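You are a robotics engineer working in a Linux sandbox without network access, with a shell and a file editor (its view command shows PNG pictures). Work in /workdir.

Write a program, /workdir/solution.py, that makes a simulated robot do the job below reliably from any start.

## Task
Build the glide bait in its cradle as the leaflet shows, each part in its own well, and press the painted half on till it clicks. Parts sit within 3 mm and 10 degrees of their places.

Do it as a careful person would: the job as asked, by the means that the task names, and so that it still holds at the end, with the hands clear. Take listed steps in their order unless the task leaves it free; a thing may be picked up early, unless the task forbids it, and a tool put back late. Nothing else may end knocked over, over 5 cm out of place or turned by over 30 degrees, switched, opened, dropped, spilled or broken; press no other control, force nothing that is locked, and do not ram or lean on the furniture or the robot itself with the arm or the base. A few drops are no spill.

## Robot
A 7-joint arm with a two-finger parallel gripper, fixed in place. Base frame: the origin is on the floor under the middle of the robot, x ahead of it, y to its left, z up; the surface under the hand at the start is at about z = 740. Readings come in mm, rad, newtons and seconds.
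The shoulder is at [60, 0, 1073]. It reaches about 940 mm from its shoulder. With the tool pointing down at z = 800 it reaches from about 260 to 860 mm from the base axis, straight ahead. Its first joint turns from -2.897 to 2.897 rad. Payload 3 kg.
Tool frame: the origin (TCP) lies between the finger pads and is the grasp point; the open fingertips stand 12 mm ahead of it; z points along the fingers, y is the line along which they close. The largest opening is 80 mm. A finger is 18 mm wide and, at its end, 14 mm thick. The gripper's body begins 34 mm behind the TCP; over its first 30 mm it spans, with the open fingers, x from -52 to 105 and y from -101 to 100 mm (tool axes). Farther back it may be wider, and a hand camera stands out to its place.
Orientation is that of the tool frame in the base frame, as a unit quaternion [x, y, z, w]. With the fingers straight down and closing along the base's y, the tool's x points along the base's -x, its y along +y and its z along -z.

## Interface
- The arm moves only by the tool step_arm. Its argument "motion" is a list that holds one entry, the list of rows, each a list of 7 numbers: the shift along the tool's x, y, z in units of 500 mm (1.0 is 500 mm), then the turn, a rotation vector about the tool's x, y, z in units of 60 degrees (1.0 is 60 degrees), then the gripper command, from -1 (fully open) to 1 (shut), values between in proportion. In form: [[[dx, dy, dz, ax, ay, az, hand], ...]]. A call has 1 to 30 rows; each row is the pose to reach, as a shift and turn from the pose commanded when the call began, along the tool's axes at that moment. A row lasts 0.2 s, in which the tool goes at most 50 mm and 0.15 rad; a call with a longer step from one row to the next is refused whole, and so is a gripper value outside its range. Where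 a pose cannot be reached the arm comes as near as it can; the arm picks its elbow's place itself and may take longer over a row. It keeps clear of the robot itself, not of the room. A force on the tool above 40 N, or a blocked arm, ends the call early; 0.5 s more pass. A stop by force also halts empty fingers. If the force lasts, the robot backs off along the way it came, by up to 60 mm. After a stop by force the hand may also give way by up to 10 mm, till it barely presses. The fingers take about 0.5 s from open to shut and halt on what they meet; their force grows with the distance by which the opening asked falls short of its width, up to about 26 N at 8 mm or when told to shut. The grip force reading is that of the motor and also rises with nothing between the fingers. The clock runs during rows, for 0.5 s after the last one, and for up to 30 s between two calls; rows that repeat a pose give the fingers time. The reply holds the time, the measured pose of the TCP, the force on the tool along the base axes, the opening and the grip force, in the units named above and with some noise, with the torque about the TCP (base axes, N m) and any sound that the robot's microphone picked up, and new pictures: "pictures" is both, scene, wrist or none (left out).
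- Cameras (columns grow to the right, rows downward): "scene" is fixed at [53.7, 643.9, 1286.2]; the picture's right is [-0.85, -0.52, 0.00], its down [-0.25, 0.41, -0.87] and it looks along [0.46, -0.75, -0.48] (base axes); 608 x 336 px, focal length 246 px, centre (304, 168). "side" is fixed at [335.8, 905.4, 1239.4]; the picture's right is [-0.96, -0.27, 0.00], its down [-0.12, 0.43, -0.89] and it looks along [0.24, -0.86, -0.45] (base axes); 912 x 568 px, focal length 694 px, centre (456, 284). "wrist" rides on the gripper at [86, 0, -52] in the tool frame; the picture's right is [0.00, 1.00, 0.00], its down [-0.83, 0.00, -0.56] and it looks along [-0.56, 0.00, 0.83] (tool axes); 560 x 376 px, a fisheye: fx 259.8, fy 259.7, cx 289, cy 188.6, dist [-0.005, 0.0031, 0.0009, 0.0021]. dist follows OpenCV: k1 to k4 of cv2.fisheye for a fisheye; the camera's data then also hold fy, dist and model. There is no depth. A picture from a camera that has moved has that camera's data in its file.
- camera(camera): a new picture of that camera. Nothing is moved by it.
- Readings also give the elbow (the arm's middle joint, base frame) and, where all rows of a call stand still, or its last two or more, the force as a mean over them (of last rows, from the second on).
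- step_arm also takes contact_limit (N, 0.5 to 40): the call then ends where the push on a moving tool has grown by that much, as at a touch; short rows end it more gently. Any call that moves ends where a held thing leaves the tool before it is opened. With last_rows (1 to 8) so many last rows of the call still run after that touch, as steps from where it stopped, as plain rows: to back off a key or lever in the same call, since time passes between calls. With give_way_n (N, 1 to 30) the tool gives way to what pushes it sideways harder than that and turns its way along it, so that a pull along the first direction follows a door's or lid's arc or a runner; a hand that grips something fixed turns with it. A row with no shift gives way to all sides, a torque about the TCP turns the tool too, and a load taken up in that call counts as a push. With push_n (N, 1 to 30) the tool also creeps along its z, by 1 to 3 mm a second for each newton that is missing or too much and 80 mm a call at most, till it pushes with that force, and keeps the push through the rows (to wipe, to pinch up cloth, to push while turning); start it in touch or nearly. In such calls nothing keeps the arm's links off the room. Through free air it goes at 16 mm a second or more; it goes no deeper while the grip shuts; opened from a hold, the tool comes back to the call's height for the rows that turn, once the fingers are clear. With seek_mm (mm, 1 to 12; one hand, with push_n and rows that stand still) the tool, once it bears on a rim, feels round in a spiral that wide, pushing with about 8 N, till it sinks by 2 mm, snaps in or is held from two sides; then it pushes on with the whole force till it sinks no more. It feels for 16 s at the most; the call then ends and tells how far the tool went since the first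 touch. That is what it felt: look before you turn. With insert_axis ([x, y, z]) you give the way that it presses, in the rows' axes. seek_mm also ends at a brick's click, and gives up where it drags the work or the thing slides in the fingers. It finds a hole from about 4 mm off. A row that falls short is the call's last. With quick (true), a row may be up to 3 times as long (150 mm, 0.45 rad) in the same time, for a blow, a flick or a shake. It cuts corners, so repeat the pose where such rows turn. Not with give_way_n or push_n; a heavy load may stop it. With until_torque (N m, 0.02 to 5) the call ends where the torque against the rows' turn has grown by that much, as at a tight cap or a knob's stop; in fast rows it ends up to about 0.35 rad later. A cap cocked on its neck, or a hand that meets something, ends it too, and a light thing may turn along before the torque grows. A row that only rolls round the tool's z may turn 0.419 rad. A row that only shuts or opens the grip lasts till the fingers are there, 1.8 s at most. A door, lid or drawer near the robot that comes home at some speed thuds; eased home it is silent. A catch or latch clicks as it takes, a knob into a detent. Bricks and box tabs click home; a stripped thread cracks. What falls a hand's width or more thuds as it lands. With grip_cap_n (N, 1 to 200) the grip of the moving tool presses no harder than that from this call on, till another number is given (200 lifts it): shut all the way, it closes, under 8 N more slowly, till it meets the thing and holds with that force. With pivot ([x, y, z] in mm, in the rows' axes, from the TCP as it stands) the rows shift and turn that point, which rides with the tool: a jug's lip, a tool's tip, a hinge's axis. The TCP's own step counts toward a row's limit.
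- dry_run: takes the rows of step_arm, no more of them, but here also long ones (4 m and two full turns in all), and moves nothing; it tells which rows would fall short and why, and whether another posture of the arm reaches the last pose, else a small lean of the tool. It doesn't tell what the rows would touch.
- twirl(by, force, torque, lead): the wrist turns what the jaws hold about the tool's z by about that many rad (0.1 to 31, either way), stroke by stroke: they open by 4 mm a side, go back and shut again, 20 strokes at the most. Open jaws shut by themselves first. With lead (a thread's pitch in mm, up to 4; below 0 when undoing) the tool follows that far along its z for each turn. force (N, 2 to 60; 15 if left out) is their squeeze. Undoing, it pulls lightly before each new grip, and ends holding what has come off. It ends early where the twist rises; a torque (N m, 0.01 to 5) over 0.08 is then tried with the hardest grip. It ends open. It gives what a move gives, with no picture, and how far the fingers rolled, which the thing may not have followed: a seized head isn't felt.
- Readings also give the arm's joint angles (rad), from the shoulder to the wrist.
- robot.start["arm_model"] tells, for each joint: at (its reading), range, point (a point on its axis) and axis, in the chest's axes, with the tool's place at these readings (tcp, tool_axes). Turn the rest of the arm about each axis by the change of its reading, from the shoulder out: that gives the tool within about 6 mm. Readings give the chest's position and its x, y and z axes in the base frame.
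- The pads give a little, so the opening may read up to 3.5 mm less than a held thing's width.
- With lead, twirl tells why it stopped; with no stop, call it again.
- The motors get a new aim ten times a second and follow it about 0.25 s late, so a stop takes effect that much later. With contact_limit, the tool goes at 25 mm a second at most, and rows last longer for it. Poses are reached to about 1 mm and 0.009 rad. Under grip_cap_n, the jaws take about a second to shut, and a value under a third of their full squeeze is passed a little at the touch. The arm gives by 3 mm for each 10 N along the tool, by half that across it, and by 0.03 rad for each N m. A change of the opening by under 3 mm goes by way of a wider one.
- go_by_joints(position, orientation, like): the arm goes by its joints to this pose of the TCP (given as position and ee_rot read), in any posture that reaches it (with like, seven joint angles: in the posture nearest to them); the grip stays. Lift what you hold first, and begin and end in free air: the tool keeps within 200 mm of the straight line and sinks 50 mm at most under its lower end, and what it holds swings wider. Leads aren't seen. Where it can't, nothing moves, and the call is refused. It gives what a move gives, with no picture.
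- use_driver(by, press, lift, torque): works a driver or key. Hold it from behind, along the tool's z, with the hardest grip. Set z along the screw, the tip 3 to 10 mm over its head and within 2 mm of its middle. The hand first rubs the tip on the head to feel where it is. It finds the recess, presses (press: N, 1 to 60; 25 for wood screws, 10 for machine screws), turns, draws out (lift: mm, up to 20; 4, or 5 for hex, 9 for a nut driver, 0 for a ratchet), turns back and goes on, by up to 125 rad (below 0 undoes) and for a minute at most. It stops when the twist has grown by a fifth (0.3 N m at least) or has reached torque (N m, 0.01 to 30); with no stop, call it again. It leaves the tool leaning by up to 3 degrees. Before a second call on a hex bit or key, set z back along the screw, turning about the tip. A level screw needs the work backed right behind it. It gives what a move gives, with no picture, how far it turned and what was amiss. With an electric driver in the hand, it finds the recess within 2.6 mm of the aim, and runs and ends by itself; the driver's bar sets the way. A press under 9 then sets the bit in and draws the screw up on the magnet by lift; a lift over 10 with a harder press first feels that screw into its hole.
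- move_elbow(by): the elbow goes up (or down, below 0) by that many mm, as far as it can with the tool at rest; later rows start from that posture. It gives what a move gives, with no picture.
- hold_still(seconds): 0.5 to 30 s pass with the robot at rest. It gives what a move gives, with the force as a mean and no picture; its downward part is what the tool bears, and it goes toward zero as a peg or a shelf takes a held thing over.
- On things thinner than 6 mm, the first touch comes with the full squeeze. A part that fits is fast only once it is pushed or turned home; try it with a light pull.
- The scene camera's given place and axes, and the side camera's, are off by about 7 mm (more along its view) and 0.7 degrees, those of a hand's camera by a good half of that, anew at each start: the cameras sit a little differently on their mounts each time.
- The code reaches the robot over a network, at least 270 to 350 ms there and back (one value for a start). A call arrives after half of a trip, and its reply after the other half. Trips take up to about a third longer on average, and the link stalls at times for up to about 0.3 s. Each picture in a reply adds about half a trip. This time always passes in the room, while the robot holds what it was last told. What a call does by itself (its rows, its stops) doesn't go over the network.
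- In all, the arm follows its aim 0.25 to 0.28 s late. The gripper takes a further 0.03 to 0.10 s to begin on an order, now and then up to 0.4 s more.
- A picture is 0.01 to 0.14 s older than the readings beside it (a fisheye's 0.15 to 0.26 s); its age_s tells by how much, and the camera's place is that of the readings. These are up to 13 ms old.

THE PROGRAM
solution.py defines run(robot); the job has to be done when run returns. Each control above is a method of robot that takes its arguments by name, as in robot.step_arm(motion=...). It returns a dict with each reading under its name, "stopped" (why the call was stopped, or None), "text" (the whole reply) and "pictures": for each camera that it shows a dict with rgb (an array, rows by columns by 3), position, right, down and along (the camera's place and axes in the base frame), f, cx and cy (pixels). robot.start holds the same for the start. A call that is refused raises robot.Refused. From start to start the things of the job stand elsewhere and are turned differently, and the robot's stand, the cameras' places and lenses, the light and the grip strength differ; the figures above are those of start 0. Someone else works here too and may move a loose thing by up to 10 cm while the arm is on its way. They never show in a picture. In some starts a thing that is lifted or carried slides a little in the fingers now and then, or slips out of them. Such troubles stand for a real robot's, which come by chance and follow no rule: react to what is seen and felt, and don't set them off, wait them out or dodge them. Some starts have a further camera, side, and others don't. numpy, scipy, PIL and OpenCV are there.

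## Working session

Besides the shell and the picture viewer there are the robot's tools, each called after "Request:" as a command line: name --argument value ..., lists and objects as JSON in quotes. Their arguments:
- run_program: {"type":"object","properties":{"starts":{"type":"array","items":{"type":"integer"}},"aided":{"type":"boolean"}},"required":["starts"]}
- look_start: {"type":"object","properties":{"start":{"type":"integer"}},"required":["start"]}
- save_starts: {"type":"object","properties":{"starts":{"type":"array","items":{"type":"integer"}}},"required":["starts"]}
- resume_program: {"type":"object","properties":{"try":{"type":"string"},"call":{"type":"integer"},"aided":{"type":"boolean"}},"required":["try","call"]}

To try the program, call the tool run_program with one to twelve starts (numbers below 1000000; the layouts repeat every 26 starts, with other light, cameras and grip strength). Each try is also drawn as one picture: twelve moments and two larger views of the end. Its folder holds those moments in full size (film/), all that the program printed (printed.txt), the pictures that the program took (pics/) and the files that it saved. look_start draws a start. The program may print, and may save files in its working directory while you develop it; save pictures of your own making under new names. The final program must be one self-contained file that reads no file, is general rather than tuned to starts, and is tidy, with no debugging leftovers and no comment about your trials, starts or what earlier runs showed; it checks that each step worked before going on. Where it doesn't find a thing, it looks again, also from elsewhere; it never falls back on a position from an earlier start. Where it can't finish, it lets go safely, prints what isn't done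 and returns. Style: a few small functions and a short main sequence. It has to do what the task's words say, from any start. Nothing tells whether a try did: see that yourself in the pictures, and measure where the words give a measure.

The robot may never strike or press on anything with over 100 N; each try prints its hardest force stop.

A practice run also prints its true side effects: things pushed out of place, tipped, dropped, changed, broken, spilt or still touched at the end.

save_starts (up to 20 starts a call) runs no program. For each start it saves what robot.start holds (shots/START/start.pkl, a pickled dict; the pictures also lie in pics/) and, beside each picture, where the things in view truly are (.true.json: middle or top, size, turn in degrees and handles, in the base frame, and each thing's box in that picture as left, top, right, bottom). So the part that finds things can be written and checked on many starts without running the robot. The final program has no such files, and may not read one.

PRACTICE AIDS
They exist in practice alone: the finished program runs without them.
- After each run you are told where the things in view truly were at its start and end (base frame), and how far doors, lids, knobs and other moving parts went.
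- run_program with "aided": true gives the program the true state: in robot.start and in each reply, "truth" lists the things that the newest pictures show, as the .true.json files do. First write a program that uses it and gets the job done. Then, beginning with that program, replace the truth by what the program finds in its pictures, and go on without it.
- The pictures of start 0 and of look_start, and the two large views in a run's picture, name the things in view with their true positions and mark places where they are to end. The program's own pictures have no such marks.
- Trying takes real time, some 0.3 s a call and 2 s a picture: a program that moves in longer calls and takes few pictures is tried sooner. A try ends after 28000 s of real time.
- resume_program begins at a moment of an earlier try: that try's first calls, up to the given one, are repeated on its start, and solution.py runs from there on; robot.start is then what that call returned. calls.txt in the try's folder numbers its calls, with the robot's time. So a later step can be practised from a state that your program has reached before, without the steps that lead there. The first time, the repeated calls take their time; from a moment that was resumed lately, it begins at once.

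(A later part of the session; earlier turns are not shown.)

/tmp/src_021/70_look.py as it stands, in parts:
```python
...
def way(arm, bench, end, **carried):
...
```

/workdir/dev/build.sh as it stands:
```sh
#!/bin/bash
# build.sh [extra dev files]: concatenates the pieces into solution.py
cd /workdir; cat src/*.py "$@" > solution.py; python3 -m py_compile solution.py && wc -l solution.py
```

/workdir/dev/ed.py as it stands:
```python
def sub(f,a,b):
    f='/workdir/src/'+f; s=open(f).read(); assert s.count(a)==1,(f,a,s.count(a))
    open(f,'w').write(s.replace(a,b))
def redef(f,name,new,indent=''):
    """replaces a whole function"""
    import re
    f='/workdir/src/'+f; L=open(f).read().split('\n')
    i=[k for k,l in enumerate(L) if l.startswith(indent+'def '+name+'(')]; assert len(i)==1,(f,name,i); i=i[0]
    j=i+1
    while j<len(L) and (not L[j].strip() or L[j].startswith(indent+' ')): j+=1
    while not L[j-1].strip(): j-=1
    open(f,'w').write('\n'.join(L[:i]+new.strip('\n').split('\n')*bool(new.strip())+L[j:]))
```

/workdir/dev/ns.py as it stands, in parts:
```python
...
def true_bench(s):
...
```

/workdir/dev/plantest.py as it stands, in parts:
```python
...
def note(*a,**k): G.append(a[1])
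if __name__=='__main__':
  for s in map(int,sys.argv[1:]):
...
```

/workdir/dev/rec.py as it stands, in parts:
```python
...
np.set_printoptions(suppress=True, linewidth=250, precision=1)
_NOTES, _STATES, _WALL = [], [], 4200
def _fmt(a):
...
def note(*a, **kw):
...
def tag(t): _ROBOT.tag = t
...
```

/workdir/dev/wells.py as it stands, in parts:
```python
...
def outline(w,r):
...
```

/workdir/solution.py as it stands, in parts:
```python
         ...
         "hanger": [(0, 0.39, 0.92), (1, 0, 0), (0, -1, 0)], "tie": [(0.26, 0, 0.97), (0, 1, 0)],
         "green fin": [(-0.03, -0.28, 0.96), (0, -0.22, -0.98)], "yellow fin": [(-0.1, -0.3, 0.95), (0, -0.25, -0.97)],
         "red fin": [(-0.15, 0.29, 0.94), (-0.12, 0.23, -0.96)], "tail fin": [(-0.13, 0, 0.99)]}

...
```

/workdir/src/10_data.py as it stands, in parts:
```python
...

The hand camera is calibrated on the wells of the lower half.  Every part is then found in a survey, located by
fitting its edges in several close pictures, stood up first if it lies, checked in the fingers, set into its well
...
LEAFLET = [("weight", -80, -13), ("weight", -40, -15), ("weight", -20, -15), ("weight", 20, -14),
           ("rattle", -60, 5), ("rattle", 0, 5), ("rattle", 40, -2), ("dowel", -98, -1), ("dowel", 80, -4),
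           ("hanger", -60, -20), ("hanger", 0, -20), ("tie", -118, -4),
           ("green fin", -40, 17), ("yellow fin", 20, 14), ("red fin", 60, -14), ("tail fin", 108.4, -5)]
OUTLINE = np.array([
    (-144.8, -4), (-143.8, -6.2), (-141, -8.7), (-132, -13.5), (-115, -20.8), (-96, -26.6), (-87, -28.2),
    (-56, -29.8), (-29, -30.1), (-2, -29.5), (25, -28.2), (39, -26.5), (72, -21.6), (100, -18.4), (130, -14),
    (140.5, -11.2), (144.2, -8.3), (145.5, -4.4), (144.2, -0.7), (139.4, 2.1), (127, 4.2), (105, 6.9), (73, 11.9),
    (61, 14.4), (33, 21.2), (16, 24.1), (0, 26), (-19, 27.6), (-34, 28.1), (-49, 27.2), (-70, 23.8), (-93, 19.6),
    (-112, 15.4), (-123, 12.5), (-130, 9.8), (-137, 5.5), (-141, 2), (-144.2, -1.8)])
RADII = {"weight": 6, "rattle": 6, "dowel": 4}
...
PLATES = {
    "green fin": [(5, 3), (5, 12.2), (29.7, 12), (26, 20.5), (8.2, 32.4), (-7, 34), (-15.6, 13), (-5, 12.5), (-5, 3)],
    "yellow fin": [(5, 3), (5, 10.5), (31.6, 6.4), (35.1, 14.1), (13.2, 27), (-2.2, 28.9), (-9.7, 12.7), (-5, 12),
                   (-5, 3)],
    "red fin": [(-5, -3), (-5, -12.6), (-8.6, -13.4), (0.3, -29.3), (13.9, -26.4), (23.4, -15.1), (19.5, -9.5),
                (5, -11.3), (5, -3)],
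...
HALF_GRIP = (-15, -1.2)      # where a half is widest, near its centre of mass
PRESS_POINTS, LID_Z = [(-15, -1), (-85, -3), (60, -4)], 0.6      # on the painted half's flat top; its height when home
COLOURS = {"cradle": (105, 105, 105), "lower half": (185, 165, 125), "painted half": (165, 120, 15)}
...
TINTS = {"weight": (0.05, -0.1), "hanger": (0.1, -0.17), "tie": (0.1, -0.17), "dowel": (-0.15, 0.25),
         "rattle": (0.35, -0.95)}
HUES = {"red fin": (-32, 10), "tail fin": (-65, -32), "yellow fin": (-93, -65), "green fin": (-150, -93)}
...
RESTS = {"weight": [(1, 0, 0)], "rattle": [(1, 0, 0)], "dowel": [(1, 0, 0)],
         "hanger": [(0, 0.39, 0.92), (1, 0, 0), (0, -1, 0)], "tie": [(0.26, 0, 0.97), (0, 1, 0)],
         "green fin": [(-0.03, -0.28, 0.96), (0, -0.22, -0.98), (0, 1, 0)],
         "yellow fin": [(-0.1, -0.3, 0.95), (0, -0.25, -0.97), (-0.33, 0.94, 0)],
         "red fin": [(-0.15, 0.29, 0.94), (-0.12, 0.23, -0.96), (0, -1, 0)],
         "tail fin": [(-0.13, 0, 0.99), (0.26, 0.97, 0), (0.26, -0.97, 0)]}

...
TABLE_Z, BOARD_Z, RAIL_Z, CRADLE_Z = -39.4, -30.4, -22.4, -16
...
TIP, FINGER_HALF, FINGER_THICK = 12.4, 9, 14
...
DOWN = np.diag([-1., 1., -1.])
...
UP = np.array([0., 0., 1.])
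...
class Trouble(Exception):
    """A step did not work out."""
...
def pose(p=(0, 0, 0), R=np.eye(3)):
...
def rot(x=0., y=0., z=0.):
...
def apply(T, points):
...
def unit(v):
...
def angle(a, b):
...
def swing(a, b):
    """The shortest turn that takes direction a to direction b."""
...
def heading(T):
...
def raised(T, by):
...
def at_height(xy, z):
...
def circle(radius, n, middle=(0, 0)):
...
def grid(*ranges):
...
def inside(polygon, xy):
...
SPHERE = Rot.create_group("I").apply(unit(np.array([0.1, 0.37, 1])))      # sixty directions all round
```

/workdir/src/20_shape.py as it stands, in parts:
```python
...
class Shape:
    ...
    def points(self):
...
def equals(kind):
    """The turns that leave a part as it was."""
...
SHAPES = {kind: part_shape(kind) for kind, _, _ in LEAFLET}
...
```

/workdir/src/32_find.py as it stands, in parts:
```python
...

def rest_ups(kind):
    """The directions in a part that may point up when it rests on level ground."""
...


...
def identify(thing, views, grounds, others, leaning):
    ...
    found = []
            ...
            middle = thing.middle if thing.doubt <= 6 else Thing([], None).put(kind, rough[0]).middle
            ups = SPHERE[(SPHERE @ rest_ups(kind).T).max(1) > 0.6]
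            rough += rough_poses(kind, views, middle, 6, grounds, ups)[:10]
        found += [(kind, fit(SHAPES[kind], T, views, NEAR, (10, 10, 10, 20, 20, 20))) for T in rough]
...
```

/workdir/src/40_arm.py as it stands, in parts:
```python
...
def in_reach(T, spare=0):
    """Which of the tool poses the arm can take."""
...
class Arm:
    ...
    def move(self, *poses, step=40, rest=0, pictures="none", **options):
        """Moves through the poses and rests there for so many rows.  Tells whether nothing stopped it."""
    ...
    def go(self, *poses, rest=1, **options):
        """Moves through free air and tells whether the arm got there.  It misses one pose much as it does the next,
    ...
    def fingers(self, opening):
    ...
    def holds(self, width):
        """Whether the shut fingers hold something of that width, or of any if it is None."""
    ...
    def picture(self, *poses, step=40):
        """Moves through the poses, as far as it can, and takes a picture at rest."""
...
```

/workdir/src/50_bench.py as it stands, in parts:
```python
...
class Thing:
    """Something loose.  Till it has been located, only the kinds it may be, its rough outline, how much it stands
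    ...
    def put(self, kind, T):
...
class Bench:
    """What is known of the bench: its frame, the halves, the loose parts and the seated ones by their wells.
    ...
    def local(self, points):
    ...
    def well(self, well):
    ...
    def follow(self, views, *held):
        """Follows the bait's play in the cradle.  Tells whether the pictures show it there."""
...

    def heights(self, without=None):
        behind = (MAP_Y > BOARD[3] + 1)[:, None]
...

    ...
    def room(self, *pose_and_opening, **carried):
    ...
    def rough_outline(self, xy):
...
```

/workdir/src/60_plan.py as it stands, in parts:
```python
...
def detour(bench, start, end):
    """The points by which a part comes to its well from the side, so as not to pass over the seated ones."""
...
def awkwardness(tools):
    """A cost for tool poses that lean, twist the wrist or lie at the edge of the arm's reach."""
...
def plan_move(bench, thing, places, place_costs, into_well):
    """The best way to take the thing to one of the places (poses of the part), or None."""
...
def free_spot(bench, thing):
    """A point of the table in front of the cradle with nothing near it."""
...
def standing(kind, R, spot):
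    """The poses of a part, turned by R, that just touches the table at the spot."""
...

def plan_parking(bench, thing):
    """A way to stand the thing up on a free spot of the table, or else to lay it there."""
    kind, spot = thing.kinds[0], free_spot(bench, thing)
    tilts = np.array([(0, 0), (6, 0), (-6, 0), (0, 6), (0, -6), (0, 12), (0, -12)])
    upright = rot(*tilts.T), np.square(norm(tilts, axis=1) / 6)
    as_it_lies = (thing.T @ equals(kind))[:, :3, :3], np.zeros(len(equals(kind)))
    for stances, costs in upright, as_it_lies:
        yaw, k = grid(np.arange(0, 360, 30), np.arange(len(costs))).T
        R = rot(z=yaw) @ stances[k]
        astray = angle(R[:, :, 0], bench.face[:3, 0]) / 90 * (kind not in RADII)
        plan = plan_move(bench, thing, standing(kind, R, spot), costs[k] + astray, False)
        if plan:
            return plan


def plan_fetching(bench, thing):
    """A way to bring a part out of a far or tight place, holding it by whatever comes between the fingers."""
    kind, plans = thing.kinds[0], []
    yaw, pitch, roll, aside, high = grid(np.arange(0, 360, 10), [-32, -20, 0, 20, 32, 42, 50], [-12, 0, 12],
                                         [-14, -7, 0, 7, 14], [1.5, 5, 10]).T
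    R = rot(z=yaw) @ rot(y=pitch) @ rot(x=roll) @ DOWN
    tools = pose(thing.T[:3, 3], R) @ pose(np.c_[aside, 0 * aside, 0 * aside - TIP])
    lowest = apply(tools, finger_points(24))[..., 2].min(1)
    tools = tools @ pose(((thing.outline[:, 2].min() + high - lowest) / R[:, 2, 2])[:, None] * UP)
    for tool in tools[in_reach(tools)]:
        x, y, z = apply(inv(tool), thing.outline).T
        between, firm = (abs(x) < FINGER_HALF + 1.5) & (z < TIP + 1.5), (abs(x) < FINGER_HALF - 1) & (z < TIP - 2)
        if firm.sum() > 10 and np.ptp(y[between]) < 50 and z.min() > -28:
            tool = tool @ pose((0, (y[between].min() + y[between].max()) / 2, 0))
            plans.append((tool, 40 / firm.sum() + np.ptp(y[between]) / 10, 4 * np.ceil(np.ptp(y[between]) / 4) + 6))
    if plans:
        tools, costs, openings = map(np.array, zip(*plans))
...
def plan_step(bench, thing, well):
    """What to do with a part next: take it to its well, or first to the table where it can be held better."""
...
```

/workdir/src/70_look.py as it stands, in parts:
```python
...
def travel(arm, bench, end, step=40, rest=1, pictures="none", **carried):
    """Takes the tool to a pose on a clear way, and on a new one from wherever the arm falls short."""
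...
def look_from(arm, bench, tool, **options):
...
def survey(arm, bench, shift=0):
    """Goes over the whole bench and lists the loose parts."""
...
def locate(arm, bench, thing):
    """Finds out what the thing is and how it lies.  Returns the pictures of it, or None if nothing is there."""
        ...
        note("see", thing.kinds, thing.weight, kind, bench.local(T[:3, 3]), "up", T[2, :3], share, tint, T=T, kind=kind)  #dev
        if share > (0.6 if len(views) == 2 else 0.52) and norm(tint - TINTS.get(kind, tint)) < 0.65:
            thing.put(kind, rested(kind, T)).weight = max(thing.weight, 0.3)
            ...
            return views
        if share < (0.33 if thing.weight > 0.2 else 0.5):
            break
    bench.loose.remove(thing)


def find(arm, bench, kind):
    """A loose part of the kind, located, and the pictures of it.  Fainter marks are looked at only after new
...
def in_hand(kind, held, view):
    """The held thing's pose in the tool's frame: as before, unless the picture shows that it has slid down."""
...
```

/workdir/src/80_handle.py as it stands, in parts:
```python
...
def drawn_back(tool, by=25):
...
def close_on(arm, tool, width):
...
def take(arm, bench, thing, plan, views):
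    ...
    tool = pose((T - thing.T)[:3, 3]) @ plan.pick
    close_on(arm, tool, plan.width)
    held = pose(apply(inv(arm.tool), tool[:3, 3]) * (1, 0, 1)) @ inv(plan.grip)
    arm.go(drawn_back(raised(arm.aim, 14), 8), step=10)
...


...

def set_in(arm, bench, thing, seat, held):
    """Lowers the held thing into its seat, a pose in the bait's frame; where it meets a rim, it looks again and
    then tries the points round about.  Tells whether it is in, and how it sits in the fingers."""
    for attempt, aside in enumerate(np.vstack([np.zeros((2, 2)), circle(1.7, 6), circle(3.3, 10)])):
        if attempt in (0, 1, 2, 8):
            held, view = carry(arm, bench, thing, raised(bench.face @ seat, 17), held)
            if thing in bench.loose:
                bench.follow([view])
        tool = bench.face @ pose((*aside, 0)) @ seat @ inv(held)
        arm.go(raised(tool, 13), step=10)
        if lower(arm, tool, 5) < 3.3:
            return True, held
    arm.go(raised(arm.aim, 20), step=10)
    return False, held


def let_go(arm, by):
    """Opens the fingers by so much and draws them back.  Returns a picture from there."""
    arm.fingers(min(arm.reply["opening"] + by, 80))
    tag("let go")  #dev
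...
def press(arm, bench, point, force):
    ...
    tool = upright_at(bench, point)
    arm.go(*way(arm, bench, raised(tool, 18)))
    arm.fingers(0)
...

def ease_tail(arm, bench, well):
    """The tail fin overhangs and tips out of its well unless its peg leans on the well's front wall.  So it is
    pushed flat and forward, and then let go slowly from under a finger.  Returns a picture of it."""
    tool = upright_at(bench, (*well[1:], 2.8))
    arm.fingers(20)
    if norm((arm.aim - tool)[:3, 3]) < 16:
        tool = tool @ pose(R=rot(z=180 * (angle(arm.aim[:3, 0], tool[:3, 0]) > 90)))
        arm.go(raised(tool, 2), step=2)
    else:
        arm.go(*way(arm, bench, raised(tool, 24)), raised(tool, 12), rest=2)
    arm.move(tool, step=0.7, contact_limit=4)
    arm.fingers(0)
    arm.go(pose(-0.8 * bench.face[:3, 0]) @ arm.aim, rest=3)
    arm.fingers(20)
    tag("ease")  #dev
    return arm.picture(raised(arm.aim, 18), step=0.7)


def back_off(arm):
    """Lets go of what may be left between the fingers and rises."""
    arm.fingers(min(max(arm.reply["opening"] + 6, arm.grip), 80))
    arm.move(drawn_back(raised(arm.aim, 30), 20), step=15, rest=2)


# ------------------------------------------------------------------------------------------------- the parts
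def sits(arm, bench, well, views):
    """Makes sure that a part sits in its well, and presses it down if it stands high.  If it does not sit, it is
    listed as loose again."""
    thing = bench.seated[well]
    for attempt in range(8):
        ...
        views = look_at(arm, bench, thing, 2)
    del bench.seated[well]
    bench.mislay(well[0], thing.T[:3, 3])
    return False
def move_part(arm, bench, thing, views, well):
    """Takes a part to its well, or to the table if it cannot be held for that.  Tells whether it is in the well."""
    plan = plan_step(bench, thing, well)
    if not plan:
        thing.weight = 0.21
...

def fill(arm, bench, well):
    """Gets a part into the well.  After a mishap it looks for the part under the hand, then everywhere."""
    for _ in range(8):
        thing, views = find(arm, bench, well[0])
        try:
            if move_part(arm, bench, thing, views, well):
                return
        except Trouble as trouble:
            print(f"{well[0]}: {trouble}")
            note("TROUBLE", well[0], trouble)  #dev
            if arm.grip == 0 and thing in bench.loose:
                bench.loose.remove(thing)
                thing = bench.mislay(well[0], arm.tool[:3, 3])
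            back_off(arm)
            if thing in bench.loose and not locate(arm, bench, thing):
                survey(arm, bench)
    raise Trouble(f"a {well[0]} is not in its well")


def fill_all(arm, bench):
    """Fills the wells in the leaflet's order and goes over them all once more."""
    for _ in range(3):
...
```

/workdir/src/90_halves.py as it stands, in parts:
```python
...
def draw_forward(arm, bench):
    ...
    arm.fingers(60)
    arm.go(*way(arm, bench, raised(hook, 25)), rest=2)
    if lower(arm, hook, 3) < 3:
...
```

```bash
cd /workdir; python3 - <<'E'
exec(open('/workdir/dev/ed.py').read())
sub('10_data.py','''         "green fin": [(-0.03, -0.28, 0.96), (0, -0.22, -0.98), (0, 1, 0)],
         "yellow fin": [(-0.1, -0.3, 0.95), (0, -0.25, -0.97), (-0.33, 0.94, 0)],
         "red fin": [(-0.15, 0.29, 0.94), (-0.12, 0.23, -0.96), (0, -1, 0)],
         "tail fin": [(-0.13, 0, 0.99), (0.26, 0.97, 0), (0.26, -0.97, 0)]}''',
'''         "green fin": [(-0.03, -0.28, 0.96), (0, -0.22, -0.98)], "yellow fin": [(-0.1, -0.3, 0.95), (0, -0.25, -0.97)],
         "red fin": [(-0.15, 0.29, 0.94), (-0.12, 0.23, -0.96)], "tail fin": [(-0.13, 0, 0.99)]}''')
sub('32_find.py','''            ups = SPHERE[(SPHERE @ rest_ups(kind).T).max(1) > 0.6]
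''','''            ups = SPHERE[(SPHERE @ rest_ups(kind).T).max(1) > (-0.25 if kind in PLATES else 0.6)]
''')
sub('32_find.py','''def rest_ups(kind):''','''def tinted_like(kind, tint):
    if kind in HUES:
        return HUES[kind][0] - 8 < np.degrees(np.arctan2(tint[1], tint[0])) < HUES[kind][1] + 8
    return norm(tint - TINTS[kind]) < 0.65


def rest_ups(kind):''')
sub('50_bench.py','''    def heights(self''','''    def buried(self, T):
        """Whether a part at that pose would lie deeper in the lower half than a seated one."""
        point = apply(inv(self.face), T[:3, 3])
        return point[2] < -1.5 and inside(OUTLINE, point[None, :2])[0]

    def heights(self''')
sub('70_look.py','''and norm(tint - TINTS.get(kind, tint)) < 0.65:''','''and tinted_like(kind, tint) and not bench.buried(T):''')
sub('70_look.py','''        if share < (0.33 if thing.weight > 0.2 else 0.5):
            break''','''        if share < (0.33 if thing.weight > 0.2 else 0.5) and (kind not in PLATES or thing.doubt > 6):
            break''')
redef('60_plan.py','plan_parking','''
def plan_parking(bench, thing):
    """A way to stand the thing up on a free spot of the table; or to set a fin on its plate's edge, from which it
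    falls upright; or else to lay the thing there as it is."""
    kind, spot = thing.kinds[0], free_spot(bench, thing)
    tilts = np.array([(0, 0), (6, 0), (-6, 0), (0, 6), (0, -6), (0, 12), (0, -12)])
    choices = [(rot(*tilts.T), np.square(norm(tilts, axis=1) / 6))]
    if kind in PLATES and thing.T[2, 2] < 0:
        choices += [(rot(x=np.array([45, 60, 75]) * np.sign(RESTS[kind][0][1])), np.arange(3.))]
    choices += [((thing.T @ equals(kind))[:, :3, :3], np.zeros(len(equals(kind))))]
    for stances, costs in choices:
        yaw, k = grid(np.arange(0, 360, 30), np.arange(len(costs))).T
        R = rot(z=yaw) @ stances[k]
        astray = angle(R[:, :, 0], bench.face[:3, 0]) / 90 * (kind not in RADII)
        plan = plan_move(bench, thing, standing(kind, R, spot), costs[k] + astray, False)
        if plan:
            return plan


def plan_tipping(bench, thing):
    """For a fin that stands on its edge, the tool's poses before and after a push that tips it upright, or None."""
    if thing.kinds[0] not in PLATES or abs(thing.T[2, 2]) > 0.4:
        return None
    ahead, level = -unit(thing.T[:3, 2] * (1, 1, 0)), thing.outline[:, 2].max() - 8
    point = at_height(thing.outline[thing.outline[:, 2] > level, :2].mean(0), level + TIP)
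    turns = rot(z=np.degrees(np.arctan2(ahead[1], ahead[0])) + np.arange(0, 360, 90)) @ DOWN
    starts, ends = pose(point - 22 * ahead, turns), pose(point + 15 * ahead, turns)
    clear = in_reach(starts) & in_reach(ends) & (bench.room(starts, 0) > 1) & (bench.room(ends, 0, thing) > 1)
    k = (awkwardness(starts) + np.array([0, 1, 0, 1]) + 100 * ~clear).argmin()
    return (starts[k], ends[k]) if clear[k] else None
''')
# ---------------- handle
redef('80_handle.py','carry','''
def carry(arm, bench, thing, place, held, via=()):
    """Brings the held thing to a pose.  Returns how it sits in the fingers there, and a picture."""
    load = apply(held, SHAPES[thing.kinds[0]].points[::3])
    tag("carry")  #dev
    view = look_from(arm, bench, place @ inv(held), step=30, via=via, without=thing, load=load)
    if not arm.holds(None):
        raise Trouble("it slipped out of the fingers")
    return in_hand(thing.kinds[0], held, view), view
''')
redef('80_handle.py','set_in','''
def set_in(arm, bench, thing, seat, held):
    """Lowers the held thing into its seat, a pose in the bait's frame; where it meets a rim, it looks again and
    then tries the points round about.  Tells whether it is in, and how it sits in the fingers."""
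    is_part, kind = thing in bench.loose, thing.kinds[0]
    for attempt, aside in enumerate(np.vstack([np.zeros((2, 2)), circle(1.5, 6), circle(2.9, 11)])):
        if attempt in (0, 1, 2, 8):
            via = detour(bench, arm.aim, bench.face @ seat) if is_part and not attempt else ()
            held, view = carry(arm, bench, thing, raised(bench.face @ seat, 17), held, via)
            if is_part:
                bench.follow([view], Thing([], None).put(kind, view.tool @ held))
        tool = bench.face @ pose((*aside, 0)) @ seat @ inv(held)
        arm.go(raised(tool, 12), step=10)
        if lower(arm, tool, 12 if is_part else 5) < (5.3 if is_part else 3.3):
            return True, held
    bench.failed.append(tool)
    arm.go(raised(arm.aim, 20), step=10)
    return False, held
''')
sub('80_handle.py','''    close_on(arm, tool, plan.width)
''','''    bench.failed.append(tool)
    close_on(arm, tool, plan.width)
    bench.failed.pop()
''')
sub('80_handle.py','''    arm.go(*way(arm, bench, raised(tool, 18)))''','''    travel(arm, bench, raised(tool, 18))''')
redef('80_handle.py','ease_tail','''
def ease_tail(arm, bench, well):
    """The tail fin overhangs and tips out of its well unless its peg leans on the well's front wall.  So it is
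    pushed flat and forward, and then let go slowly from under a finger.  Returns a picture of it."""
    tool = upright_at(bench, (*well[1:], 2.8))
    arm.fingers(17)
    if norm((arm.aim - tool)[:3, 3]) < 16:
        tool = tool @ pose(R=rot(z=180 * (angle(arm.aim[:3, 0], tool[:3, 0]) > 90)))
        arm.move(raised(tool, 2), step=2)
    else:
        travel(arm, bench, raised(tool, 24))
        arm.go(raised(tool, 12))
    arm.move(tool, step=0.7, contact_limit=4)
    arm.fingers(0)
    arm.move(pose(-0.8 * bench.face[:3, 0]) @ arm.aim, rest=3)
    arm.fingers(17)
    tag("ease")  #dev
    return arm.picture(raised(arm.aim, 18), step=0.7)


def tip_over(arm, bench, thing, start, end):
    """Pushes a fin over with the shut fingertips."""
    travel(arm, bench, raised(start, 20))
    arm.fingers(0)
    arm.move(start, end, step=4, contact_limit=6)
    note("tipped", (arm.tool - end)[:3, 3], arm.reply["ft_force"])  #dev
    arm.go(raised(arm.aim, 30), step=10)
    bench.mislay(thing, thing.middle + (end - start)[:3, 3] / 3)
''')
redef('80_handle.py','back_off','''
def back_off(arm):
    """Sets down what may be left between the fingers, lets go and rises."""
    if arm.grip == 0 and arm.holds(None):
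        arm.move(raised(arm.aim, -120), step=5, contact_limit=4)
    arm.fingers(min(max(arm.reply["opening"] + 6, arm.grip), 80))
    arm.move(drawn_back(raised(arm.aim, 30), 20), step=15, rest=2)
''')
redef('50_bench.py','mislay','''
    def mislay(self, thing, point):
        """Lists a part as lying loose somewhere round a point."""
        thing.outline = self.rough_outline(circle(20, 8, self.local(point)[:2]))
        thing.T, thing.weight, thing.doubt = None, 3, 24
        self.loose = [other for other in self.loose if other is not thing] + [thing]
''','    ')
sub('80_handle.py','''    del bench.seated[well]
    bench.mislay(well[0], thing.T[:3, 3])''','''    bench.mislay(bench.seated.pop(well), thing.T[:3, 3])''')
sub('80_handle.py','''    plan = plan_step(bench, thing, well)
''','''    if push := plan_tipping(bench, thing):
        tip_over(arm, bench, thing, *push)
        return False
    plan = plan_step(bench, thing, well)
''')
redef('80_handle.py','fill','''
def fill(arm, bench, well):
    """Gets a part into the well.  After a mishap it looks for the part under the hand, if that is where it lay or
    over the cradle, and then everywhere."""
    for _ in range(10):
        thing, views = find(arm, bench, well[0])
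        try:
            if move_part(arm, bench, thing, views, well):
                return
        except Trouble as trouble:
            print(f"{well[0]}: {trouble}")
            note("TROUBLE", well[0], trouble, bench.local(arm.tool[:3, 3]))  #dev
            under, near = arm.tool[:3, 3], True
            if arm.grip == 0 and thing in bench.loose:
                near = arm.holds(None) or norm((under - thing.middle)[:2]) < 40 or (abs(bench.local(under)) < (170, 45, 99)).all()
                bench.mislay(thing, under)
            back_off(arm)
            if thing in bench.loose and not (near and locate(arm, bench, thing)):
                survey(arm, bench)
    raise Trouble(f"a {well[0]} is not in its well")
''')
sub('90_halves.py','''    arm.go(*way(arm, bench, raised(hook, 25)), rest=2)''','''    travel(arm, bench, raised(hook, 25))''')
E
sed -i 's/_WALL = \[\], \[\], 4200/_WALL = [], [], 14000/' dev/rec.py
grep -n "way(" src/*.py; grep -n "arm.go(" src/*.py
cat > /tmp/f4.py <<'E'
exec(open('/workdir/dev/plantest.py').read().split("if __name__")[0])
B=true_bench(0);b=Bench(B);b.halves={'lower half':Thing([],None).put('lower half',B),'painted half':Thing([],None).put('painted half',B@pose([0,195,-22.4]))}
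rng=np.random.default_rng(0)
for w in LEAFLET[12:15]:
  kind=w[0]
  for up in [RESTS[kind][1]]:
    for xy,z in (((-230,20),BOARD_Z),((-100,-90),TABLE_Z),((0,75),BOARD_Z),((-150,100),BOARD_Z),((60,-75),TABLE_Z)):
        R=rot(z=rng.uniform(0,360))@swing(unit(np.array(up,float)),UP)
        t=Thing([],None).put(kind,standing(kind,R,apply(B,(*xy,z))));b.loose=[t];t0=time.time()
        p=plan_step(b,t,w)
        print(kind,xy,'FAIL' if p is None else f"{'ins' if p.into_well else 'park'} c{p.cost:.1f} w{p.width} lean {angle(p.pick[:3,2],-UP):.0f}/{angle((p.place@p.grip)[:3,2],-UP):.0f} res{angle(p.place[:3,2],UP):.0f}",'%.0fs'%(time.time()-t0))
for kind,up in (('green fin',(0,1,0)),('red fin',(-.69,-.73,0)),('red fin',(.99,-.13,0)),('tail fin',(.26,.97,0))):
    for xy,z in (((-230,20),BOARD_Z),((-100,-90),TABLE_Z)):
        R=rot(z=rng.uniform(0,360))@swing(unit(np.array(up,float)),UP)
        t=Thing([],None).put(kind,standing(kind,R,apply(B,(*xy,z))));b.loose=[t];p=plan_tipping(b,t)
        print(kind,up,None if p is None else p[0][2,3]-TIP-B[2,3]-z)
E
python3 /tmp/f4.py
```

```text
src/70_look.py:5:        if arm.go(*route(bench, arm.aim, end, arm.reply["opening"], **carried), step=step, rest=rest, pictures=pictures):
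src/80_handle.py:33:    arm.go(drawn_back(raised(arm.aim, 14), 8), step=10)
src/80_handle.py:65:        arm.go(raised(tool, 12), step=10)
src/80_handle.py:69:    arm.go(raised(arm.aim, 20), step=10)
src/80_handle.py:102:    arm.go(raised(tool, 25), step=10)
src/80_handle.py:116:        arm.go(raised(tool, 12))
src/80_handle.py:131:    arm.go(raised(arm.aim, 30), step=10)
src/90_halves.py:24:    arm.go(*over @ inv(held), step=20)
src/90_halves.py:29:        arm.go(*over[::-1] @ inv(held), step=20)
src/90_halves.py:65:    arm.go(raised(inv(shifts[1]) @ arm.aim, 30), step=10)
green fin (-230, 20) park c0.6 w12 lean 1/1 res167 3s
green fin (-100, -90) park c0.7 w12 lean 1/1 res167 2s
green fin (0, 75) park c0.4 w12 lean 1/1 res167 2s
green fin (-150, 100) park c9.5 w12 lean 47/45 res75 1s
green fin (60, -75) park c0.4 w12 lean 1/1 res167 2s
yellow fin (-230, 20) park c9.4 w12 lean 46/45 res75 2s
yellow fin (-100, -90) park c0.8 w12 lean 4/4 res166 2s
yellow fin (0, 75) park c0.4 w12 lean 4/4 res166 2s
yellow fin (-150, 100) park c0.6 w12 lean 2/2 res166 2s
yellow fin (60, -75) park c0.4 w12 lean 4/4 res166 1s
red fin (-230, 20) park c0.6 w12 lean 7/7 res165 3s
red fin (-100, -90) park c0.6 w12 lean 7/7 res165 3s
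red fin (0, 75) park c0.5 w12 lean 7/7 res165 3s
red fin (-150, 100) park c0.6 w12 lean 7/7 res165 3s
red fin (60, -75) park c0.9 w12 lean 5/7 res165 2s
green fin (0, 1, 0) 28.920000000015214
green fin (0, 1, 0) 28.920000000015214
red fin (-0.69, -0.73, 0) 19.156987743778153
red fin (-0.69, -0.73, 0) 19.156987743778153
red fin (0.99, -0.13, 0) 23.064743226320864
red fin (0.99, -0.13, 0) 23.064743226320864
tail fin (0.26, 0.97, 0) 37.47043230873887
tail fin (0.26, 0.97, 0) 37.47043230873887
```

```bash
cd /workdir; cat > /tmp/f4.py <<'E'
exec(open('/workdir/dev/plantest.py').read().split("if __name__")[0])
B=true_bench(0);b=Bench(B);b.halves={'lower half':Thing([],None).put('lower half',B),'painted half':Thing([],None).put('painted half',B@pose([0,195,-22.4]))}
print(B[:3,3],heading(B))
for w in LEAFLET[12:15:2]:
  kind=w[0]
  for up in [RESTS[kind][1]]:
    for xy,z in (((-90,-160),TABLE_Z),):
      for yaw in range(0,360,45):
        R=rot(z=yaw)@swing(unit(np.array(up,float)),UP)
        t=Thing([],None).put(kind,standing(kind,R,apply(B,(*xy,z))));b.loose=[t];t0=time.time()
        p=plan_step(b,t,w)
        print(kind,xy,'x heading in bench %.0f'%heading(inv(B)@t.T),'FAIL' if p is None else f"{'ins' if p.into_well else 'park'} c{p.cost:.1f} w{p.width} lean {angle(p.pick[:3,2],-UP):.0f}/{angle((p.place@p.grip)[:3,2],-UP):.0f} res{angle(p.place[:3,2],UP):.0f} head {heading(inv(B)@p.place):.0f}",p.grip[:3,3])
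E
python3 /tmp/f4.py
```

```text
[558.  49. 779.] -89.99999999999999
green fin (-90, -160) x heading in bench 90 park c8.4 w12 lean 47/45 res75 head 90 [ -0. -12.  -7.]
green fin (-90, -160) x heading in bench 135 park c0.4 w12 lean 1/1 res167 head 15 [ -0.  -3. -13.]
green fin (-90, -160) x heading in bench 180 park c0.5 w12 lean 1/1 res167 head -0 [ -0.  -3. -13.]
green fin (-90, -160) x heading in bench -135 park c0.7 w12 lean 1/1 res167 head -15 [ -0.  -3. -13.]
green fin (-90, -160) x heading in bench -90 park c0.7 w12 lean 1/1 res167 head -30 [ -0.  -3. -13.]
green fin (-90, -160) x heading in bench -45 park c9.0 w12 lean 47/45 res75 head 90 [ -0. -11.  -8.]
green fin (-90, -160) x heading in bench -0 park c8.5 w12 lean 47/45 res75 head 90 [ -0. -12.  -7.]
green fin (-90, -160) x heading in bench 45 park c0.4 w12 lean 1/1 res167 head 15 [ -0.  -3. -13.]
red fin (-90, -160) x heading in bench 144 park c9.1 w12 lean 47/45 res75 head -60 [ 0. 12. -7.]
red fin (-90, -160) x heading in bench -171 park c8.8 w12 lean 47/45 res75 head -60 [ 0. 12. -7.]
red fin (-90, -160) x heading in bench -126 park c9.0 w12 lean 47/45 res75 head -60 [ 0. 12. -7.]
red fin (-90, -160) x heading in bench -81 park c8.8 w12 lean 47/45 res75 head -60 [ 0. 12. -7.]
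red fin (-90, -160) x heading in bench -36 park c0.7 w12 lean 7/7 res165 head -6 [  0.   3. -13.]
red fin (-90, -160) x heading in bench 9 park c0.5 w12 lean 7/7 res165 head 9 [  0.   3. -13.]
red fin (-90, -160) x heading in bench 54 park c0.5 w12 lean 7/7 res165 head -6 [  0.   3. -13.]
red fin (-90, -160) x heading in bench 99 park c10.5 w12 lean 47/45 res75 head -60 [ 0. 12. -7.]
```

```bash
cd /workdir; python3 - <<'E'
exec(open('/workdir/dev/ed.py').read())
sub('60_plan.py','''(kind not in RADII)
        plan =''','''(kind not in RADII)
        if kind in PLATES and stances[0, 2, 2] < 0:      # it is turned over best with its plate toward the robot
            astray = angle(R @ SHAPES[kind].points.mean(0), -bench.face[:3, 1]) / 30
        plan =''')
E
cat > /tmp/f4.py <<'E'
exec(open('/workdir/dev/plantest.py').read().split("if __name__")[0])
for s in (0,5,16):
 B=true_bench(s);b=Bench(B);b.halves={'lower half':Thing([],None).put('lower half',B),'painted half':Thing([],None).put('painted half',B@pose([0,195,-22.4]))}
 for w in LEAFLET[12:15]:
  kind=w[0];up=RESTS[kind][1]
  for xy,yaw in (((-230,20),20),((0,75),200)):
        R=rot(z=yaw)@swing(unit(np.array(up,float)),UP)
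        t=Thing([],None).put(kind,standing(kind,R,apply(B,(*xy,BOARD_Z))));b.loose=[t];o=''
        for n in range(3):
            p=plan_step(b,t,w);o+=' | '+('FAIL' if p is None else f"c{p.cost:.1f} res{angle(p.place[:3,2],UP):.0f} head {heading(inv(B)@p.place):.0f}")
            if p is None or p.place[2,2]>0: break
            t.put(kind,p.place).weight=2
        print(s,kind,xy,o)
E
python3 /tmp/f4.py; dev/build.sh dev/rec.py
```

```text
0 green fin (-230, 20)  | c8.7 res75 head -60
0 green fin (0, 75)  | c1.2 res167 head -10 | c8.5 res75 head 90
0 yellow fin (-230, 20)  | c8.7 res75 head -60
0 yellow fin (0, 75)  | c12.7 res75 head -90
0 red fin (-230, 20)  | c8.9 res75 head -60
0 red fin (0, 75)  | c1.5 res165 head -166 | c8.8 res75 head -60
5 green fin (-230, 20)  | c8.8 res75 head -60
5 green fin (0, 75)  | c1.1 res167 head -10 | c8.9 res75 head 120
5 yellow fin (-230, 20)  | c8.8 res75 head -60
5 yellow fin (0, 75)  | c12.7 res75 head -90
5 red fin (-230, 20)  | c8.9 res75 head -60
5 red fin (0, 75)  | c1.3 res165 head -166 | c8.8 res75 head -60
16 green fin (-230, 20)  | c1.0 res167 head -25 | c8.8 res75 head 105
16 green fin (0, 75)  | c0.9 res167 head -25 | c8.8 res75 head 105
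16 yellow fin (-230, 20)  | c1.0 res166 head -25 | c9.0 res75 head 105
16 yellow fin (0, 75)  | c1.0 res166 head -25 | c9.0 res75 head 105
16 red fin (-230, 20)  | c1.4 res165 head -151 | c8.9 res75 head -75
16 red fin (0, 75)  | c1.2 res165 head -151 | c8.9 res75 head -75
1677 solution.py
```

Request:
run_program --starts '[31,42,50,29,33,34]'

```text
start 31: the program ran to its end; ended at 1114 s after 375 calls; force stops 0; side effects: none; picture: runs/023_start31/film.png
truly, at the start (base frame, mm): lower bait half middle [661.0, 99.0, 765.0], turned -90.0 degrees; grey lead weight middle [501.0, -255.0, 749.0], turned 121.0 degrees; grey lead weight middle [546.0, -278.0, 749.0], turned 113.0 degrees; grey lead weight middle [538.0, -198.0, 758.0], turned -176.0 degrees; grey lead weight middle [722.0, -309.0, 749.0], turned -59.0 degrees; brass rattle middle [759.0, -282.0, 749.0], turned -40.0 degrees; brass rattle middle [769.0, -232.0, 758.0], turned 47.0 degrees; brass rattle middle [571.0, -168.0, 758.0], turned -164.0 degrees; blue dowel middle [491.0, -188.0, 749.0], turned -111.0 degrees; blue dowel middle [523.0, -133.0, 758.0], turned 7.0 degrees; short hook hanger middle [776.0, -364.0, 749.0], turned 34.0 degrees; short hook hanger middle [641.0, -326.0, 749.0], turned 33.0 degrees; long line tie middle [565.0, -229.0, 758.0], turned 176.0 degrees; green back fin middle [705.0, 294.0, 754.0], turned 119.0 degrees; yellow back fin middle [518.0, 327.0, 753.0], turned 98.0 degrees; red belly fin middle [737.0, 476.0, 750.0], turned 119.0 degrees
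truly, at the end (base frame, mm): lower bait half middle [558.0, 100.0, 771.0], turned -90.0 degrees; grey lead weight middle [545.0, 121.0, 780.0], turned -166.0 degrees; grey lead weight middle [545.0, 141.0, 780.0], turned 135.0 degrees; grey lead weight middle [547.0, 181.0, 780.0], turned 168.0 degrees; grey lead weight middle [545.0, 81.0, 780.0], turned 6.0 degrees; brass rattle middle [565.0, 160.0, 780.0], turned -45.0 degrees; brass rattle middle [557.0, 61.0, 780.0], turned 135.0 degrees; brass rattle middle [564.0, 100.0, 780.0], turned -73.0 degrees; blue dowel middle [559.0, 198.0, 780.0], turned -76.0 degrees; blue dowel middle [555.0, 20.0, 780.0], turned 64.0 degrees; short hook hanger middle [530.0, 161.0, 780.0], turned -90.0 degrees; short hook hanger middle [530.0, 101.0, 780.0], turned -90.0 degrees; long line tie middle [556.0, 235.0, 780.0], turned -90.0 degrees; green back fin middle [592.0, 134.0, 779.0], turned -90.0 degrees; yellow back fin middle [586.0, 67.0, 779.0], turned -91.0 degrees; red belly fin middle [532.0, 34.0, 779.0], turned -90.0 degrees
lower half: stopped in row 10: the held thing left the tool; the commanded pose is now the measured one
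Done: the glide bait is built and has clicked shut.
calls 375 pictures 174 cpu 177 wall 1496 sim 1113.8

start 42: the program ran to its end; ended at 1440 s after 471 calls; force stops 0; side effects: none; picture: runs/023_start42/film.png
truly, at the start (base frame, mm): lower bait half middle [433.0, 573.0, 765.0], turned -45.0 degrees; grey lead weight middle [669.0, 253.0, 749.0], turned -43.0 degrees; grey lead weight middle [527.0, 242.0, 749.0], turned -106.0 degrees; grey lead weight middle [766.0, 395.0, 758.0], turned 76.0 degrees; grey lead weight middle [501.0, 274.0, 749.0], turned -114.0 degrees; brass rattle middle [637.0, 286.0, 758.0], turned -71.0 degrees; brass rattle middle [467.0, 313.0, 749.0], turned -169.0 degrees; brass rattle middle [547.0, 346.0, 758.0], turned 116.0 degrees; blue dowel middle [746.0, 288.0, 749.0], turned -175.0 degrees; blue dowel middle [625.0, 163.0, 749.0], turned 115.0 degrees; short hook hanger middle [796.0, 369.0, 749.0], turned 168.0 degrees; short hook hanger middle [635.0, 521.0, 754.0], turned 111.0 degrees; long line tie middle [701.0, 231.0, 749.0], turned 63.0 degrees; green back fin middle [379.0, 787.0, 754.0], turned 126.0 degrees; yellow back fin middle [182.0, 667.0, 754.0], turned 134.0 degrees; red belly fin middle [124.0, 719.0, 754.0], turned -36.0 degrees
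truly, at the end (base frame, mm): lower bait half middle [359.0, 500.0, 771.0], turned -45.0 degrees; grey lead weight middle [335.0, 505.0, 780.0], turned -41.0 degrees; grey lead weight middle [320.0, 519.0, 780.0], turned -67.0 degrees; grey lead weight middle [294.0, 549.0, 780.0], turned 125.0 degrees; grey lead weight middle [364.0, 477.0, 780.0], turned -109.0 degrees; brass rattle middle [364.0, 505.0, 780.0], turned -25.0 degrees; brass rattle middle [321.0, 547.0, 780.0], turned -132.0 degrees; brass rattle middle [387.0, 471.0, 780.0], turned -175.0 degrees; blue dowel middle [414.0, 442.0, 780.0], turned -43.0 degrees; blue dowel middle [289.0, 570.0, 780.0], turned -180.0 degrees; short hook hanger middle [339.0, 480.0, 780.0], turned -45.0 degrees; short hook hanger middle [296.0, 523.0, 780.0], turned -45.0 degrees; long line tie middle [262.0, 593.0, 780.0], turned -45.0 degrees; green back fin middle [360.0, 548.0, 779.0], turned -45.0 degrees; yellow back fin middle [402.0, 497.0, 779.0], turned -45.0 degrees; red belly fin middle [388.0, 435.0, 779.0], turned -45.0 degrees
rattle: stopped in row 17: the held thing left the tool; the commanded pose is now the measured one
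dowel: stopped in row 20: the held thing left the tool; the commanded pose is now the measured one
hanger: stopped in row 15: the held thing left the tool; the commanded pose is now the measured one
Done: the glide bait is built and has clicked shut.
calls 471 pictures 251 cpu 282 wall 1983 sim 1440.2

start 50: the program ran to its end; ended at 12 s after 4 calls; force stops 1, the hardest at 42 N; side effects: none; picture: runs/023_start50/film.png
truly, at the start (base frame, mm): lower bait half middle [397.0, 608.0, 765.0], turned -45.0 degrees; grey lead weight middle [566.0, 279.0, 758.0], turned -25.0 degrees; grey lead weight middle [628.0, 287.0, 746.0], turned -135.0 degrees; grey lead weight middle [433.0, 380.0, 758.0], turned -167.0 degrees; grey lead weight middle [564.0, 383.0, 758.0], turned 88.0 degrees; brass rattle middle [681.0, 560.0, 749.0], turned 166.0 degrees; brass rattle middle [513.0, 376.0, 758.0], turned -138.0 degrees; brass rattle middle [483.0, 370.0, 758.0], turned -28.0 degrees; blue dowel middle [499.0, 419.0, 758.0], turned -33.0 degrees; blue dowel middle [716.0, 264.0, 749.0], turned -132.0 degrees; short hook hanger middle [518.0, 325.0, 754.0], turned -43.0 degrees; short hook hanger middle [591.0, 218.0, 749.0], turned -124.0 degrees; long line tie middle [662.0, 499.0, 758.0], turned 97.0 degrees; green back fin middle [144.0, 644.0, 750.0], turned 140.0 degrees; yellow back fin middle [240.0, 732.0, 754.0], turned -144.0 degrees; red belly fin middle [189.0, 816.0, 754.0], turned -119.0 degrees
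truly, at the end (base frame, mm): lower bait half middle [397.0, 608.0, 765.0], turned -45.0 degrees; grey lead weight middle [566.0, 279.0, 758.0], turned -25.0 degrees; grey lead weight middle [628.0, 287.0, 746.0], turned -135.0 degrees; grey lead weight middle [433.0, 380.0, 758.0], turned -167.0 degrees; grey lead weight middle [564.0, 383.0, 758.0], turned 88.0 degrees; brass rattle middle [681.0, 560.0, 749.0], turned 166.0 degrees; brass rattle middle [513.0, 376.0, 758.0], turned -138.0 degrees; brass rattle middle [483.0, 370.0, 758.0], turned -28.0 degrees; blue dowel middle [499.0, 419.0, 758.0], turned -33.0 degrees; blue dowel middle [716.0, 264.0, 749.0], turned -132.0 degrees; short hook hanger middle [518.0, 325.0, 754.0], turned -43.0 degrees; short hook hanger middle [591.0, 218.0, 749.0], turned -124.0 degrees; long line tie middle [662.0, 499.0, 758.0], turned 97.0 degrees; green back fin middle [144.0, 644.0, 750.0], turned 140.0 degrees; yellow back fin middle [240.0, 732.0, 754.0], turned -144.0 degrees; red belly fin middle [189.0, 816.0, 754.0], turned -119.0 degrees
Not done: stopped in row 6: the force on the tool passed its limit at 42 N (the readings are from after the stop); the commanded pose is now the measured one
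calls 4 pictures 3 cpu 3 wall 16 sim 11.9

start 29: the program ran to its end; ended at 1868 s after 521 calls; force stops 0; side effects: none; picture: runs/023_start29/film.png
truly, at the start (base frame, mm): lower bait half middle [661.0, 99.0, 765.0], turned -90.0 degrees; grey lead weight middle [608.0, -188.0, 758.0], turned 126.0 degrees; grey lead weight middle [734.0, -97.0, 758.0], turned 109.0 degrees; grey lead weight middle [562.0, -307.0, 749.0], turned 116.0 degrees; grey lead weight middle [637.0, -151.0, 758.0], turned -178.0 degrees; brass rattle middle [803.0, 133.0, 749.0], turned 156.0 degrees; brass rattle middle [669.0, -191.0, 758.0], turned -160.0 degrees; brass rattle middle [601.0, -261.0, 758.0], turned -93.0 degrees; blue dowel middle [558.0, -82.0, 758.0], turned -40.0 degrees; blue dowel middle [778.0, -117.0, 758.0], turned -49.0 degrees; short hook hanger middle [569.0, -229.0, 754.0], turned -170.0 degrees; short hook hanger middle [574.0, -370.0, 749.0], turned -60.0 degrees; long line tie middle [781.0, -289.0, 750.0], turned 104.0 degrees; green back fin middle [676.0, 483.0, 748.0], turned -85.0 degrees; yellow back fin middle [567.0, 440.0, 754.0], turned 161.0 degrees; red belly fin middle [557.0, 306.0, 754.0], turned 174.0 degrees
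truly, at the end (base frame, mm): lower bait half middle [558.0, 99.0, 771.0], turned -90.0 degrees; grey lead weight middle [546.0, 180.0, 780.0], turned 174.0 degrees; grey lead weight middle [544.0, 140.0, 780.0], turned -138.0 degrees; grey lead weight middle [545.0, 80.0, 780.0], turned -125.0 degrees; grey lead weight middle [544.0, 120.0, 780.0], turned -88.0 degrees; brass rattle middle [557.0, 60.0, 780.0], turned -121.0 degrees; brass rattle middle [564.0, 100.0, 780.0], turned -92.0 degrees; brass rattle middle [564.0, 160.0, 780.0], turned -32.0 degrees; blue dowel middle [558.0, 198.0, 780.0], turned -35.0 degrees; blue dowel middle [555.0, 20.0, 780.0], turned 45.0 degrees; short hook hanger middle [530.0, 100.0, 780.0], turned -90.0 degrees; short hook hanger middle [530.0, 160.0, 780.0], turned -90.0 degrees; long line tie middle [555.0, 234.0, 780.0], turned -90.0 degrees; green back fin middle [592.0, 133.0, 779.0], turned -90.0 degrees; yellow back fin middle [587.0, 67.0, 779.0], turned -91.0 degrees; red belly fin middle [532.0, 32.0, 779.0], turned -90.0 degrees
weight: stopped in row 20: the held thing left the tool; the commanded pose is now the measured one
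weight: stopped in row 10: the held thing left the tool; the commanded pose is now the measured one
weight: the fingers met something on their way
red fin: stopped in row 19: the held thing left the tool; the commanded pose is now the measured one
painted half: stopped in row 9: the held thing left the tool; the commanded pose is now the measured one
Done: the glide bait is built and has clicked shut.
calls 521 pictures 292 cpu 674 wall 2585 sim 1868.3

start 33: the program ran to its end; ended at 1601 s after 451 calls; force stops 0; side effects: none; picture: runs/023_start33/film.png
truly, at the start (base frame, mm): lower bait half middle [661.0, 99.0, 765.0], turned -90.0 degrees; grey lead weight middle [699.0, -210.0, 758.0], turned 122.0 degrees; grey lead weight middle [534.0, -245.0, 758.0], turned 150.0 degrees; grey lead weight middle [624.0, -336.0, 749.0], turned 166.0 degrees; grey lead weight middle [716.0, -132.0, 758.0], turned 134.0 degrees; brass rattle middle [639.0, -392.0, 749.0], turned 178.0 degrees; brass rattle middle [535.0, -197.0, 758.0], turned -39.0 degrees; brass rattle middle [737.0, -328.0, 749.0], turned 132.0 degrees; blue dowel middle [523.0, -79.0, 758.0], turned -75.0 degrees; blue dowel middle [716.0, -171.0, 758.0], turned -63.0 degrees; short hook hanger middle [617.0, -150.0, 758.0], turned -70.0 degrees; short hook hanger middle [524.0, -140.0, 754.0], turned -63.0 degrees; long line tie middle [647.0, -206.0, 758.0], turned -88.0 degrees; green back fin middle [617.0, 395.0, 758.0], turned -115.0 degrees; yellow back fin middle [792.0, 295.0, 749.0], turned -89.0 degrees; red belly fin middle [543.0, 347.0, 754.0], turned -103.0 degrees
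truly, at the end (base frame, mm): lower bait half middle [558.0, 100.0, 771.0], turned -90.0 degrees; grey lead weight middle [547.0, 181.0, 780.0], turned 149.0 degrees; grey lead weight middle [544.0, 121.0, 780.0], turned -165.0 degrees; grey lead weight middle [545.0, 81.0, 780.0], turned -76.0 degrees; grey lead weight middle [545.0, 141.0, 780.0], turned -166.0 degrees; brass rattle middle [565.0, 161.0, 780.0], turned -39.0 degrees; brass rattle middle [557.0, 61.0, 780.0], turned 29.0 degrees; brass rattle middle [564.0, 100.0, 780.0], turned -135.0 degrees; blue dowel middle [555.0, 20.0, 780.0], turned -75.0 degrees; blue dowel middle [559.0, 199.0, 780.0], turned -16.0 degrees; short hook hanger middle [530.0, 101.0, 780.0], turned -90.0 degrees; short hook hanger middle [530.0, 161.0, 780.0], turned -91.0 degrees; long line tie middle [557.0, 235.0, 780.0], turned -91.0 degrees; green back fin middle [592.0, 133.0, 779.0], turned -89.0 degrees; yellow back fin middle [586.0, 68.0, 779.0], turned -90.0 degrees; red belly fin middle [532.0, 33.0, 779.0], turned -90.0 degrees
weight: it is not where it was
Done: the glide bait is built and has clicked shut.
calls 451 pictures 241 cpu 673 wall 2387 sim 1601.2

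start 34: the program ran to its end; ended at 1260 s after 409 calls; force stops 0; side effects: none; picture: runs/023_start34/film.png
truly, at the start (base frame, mm): lower bait half middle [661.0, 199.0, 765.0], turned -90.0 degrees; grey lead weight middle [561.0, -276.0, 749.0], turned 145.0 degrees; grey lead weight middle [519.0, -46.0, 758.0], turned -81.0 degrees; grey lead weight middle [647.0, -109.0, 758.0], turned -43.0 degrees; grey lead weight middle [577.0, -35.0, 758.0], turned -172.0 degrees; brass rattle middle [491.0, -80.0, 746.0], turned 90.0 degrees; brass rattle middle [660.0, 1.0, 758.0], turned -157.0 degrees; brass rattle middle [655.0, -279.0, 749.0], turned -78.0 degrees; blue dowel middle [777.0, -117.0, 758.0], turned -86.0 degrees; short hook hanger middle [686.0, -98.0, 754.0], turned -112.0 degrees; short hook hanger middle [735.0, 28.0, 754.0], turned -176.0 degrees; long line tie middle [676.0, -50.0, 758.0], turned -139.0 degrees; green back fin middle [709.0, 413.0, 758.0], turned -99.0 degrees; yellow back fin middle [611.0, 438.0, 754.0], turned -164.0 degrees; red belly fin middle [724.0, 573.0, 750.0], turned 21.0 degrees; orange tail fin middle [591.0, 543.0, 754.0], turned -138.0 degrees
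truly, at the end (base frame, mm): lower bait half middle [558.0, 200.0, 771.0], turned -90.0 degrees; grey lead weight middle [544.0, 220.0, 780.0], turned -134.0 degrees; grey lead weight middle [545.0, 180.0, 780.0], turned -44.0 degrees; grey lead weight middle [546.0, 280.0, 780.0], turned -7.0 degrees; grey lead weight middle [545.0, 240.0, 780.0], turned -148.0 degrees; brass rattle middle [564.0, 200.0, 780.0], turned 97.0 degrees; brass rattle middle [558.0, 160.0, 780.0], turned -120.0 degrees; brass rattle middle [564.0, 260.0, 780.0], turned -19.0 degrees; blue dowel middle [556.0, 120.0, 780.0], turned -16.0 degrees; short hook hanger middle [530.0, 200.0, 780.0], turned -90.0 degrees; short hook hanger middle [530.0, 260.0, 780.0], turned -90.0 degrees; long line tie middle [555.0, 334.0, 780.0], turned -90.0 degrees; green back fin middle [592.0, 233.0, 779.0], turned -90.0 degrees; yellow back fin middle [587.0, 167.0, 779.0], turned -90.0 degrees; red belly fin middle [533.0, 132.0, 779.0], turned -90.0 degrees; orange tail fin middle [555.0, 56.0, 780.0], turned -90.0 degrees
rattle: stopped in row 17: the held thing left the tool; the commanded pose is now the measured one
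Done: the glide bait is built and has clicked shut.
calls 409 pictures 203 cpu 221 wall 1704 sim 1260.1
```

```bash
cd /workdir; cat runs/023_start50/notes.txt; cat runs/023_start50/calls.txt | cut -c1-300; ls runs/023_start50/pics runs/023_start50/film
```

```text
1 t3 off [-1.5 -0.2  0.1] [ 0.16 -0.2  -0.01]
1 t3 spot cradle [335.2 519.  763. ] -45.00 0.48
1 3.2 s step_arm
2 8.6 s step_arm
3 9.8 s step_arm
4 11.9 s step_arm
runs/023_start50/film:
00_0s.png
01_0s.png
02_0s.png
03_9s.png
04_9s.png
05_9s.png
06_9s.png
07_9s.png
08_9s.png
09_12s.png
10_12s.png
11_12s.png

runs/023_start50/pics:
000_scene.json
000_scene.png
000_side.json
000_side.png
000_wrist.json
000_wrist.png
001_wrist.json
001_wrist.png
002_wrist.json
002_wrist.png
```

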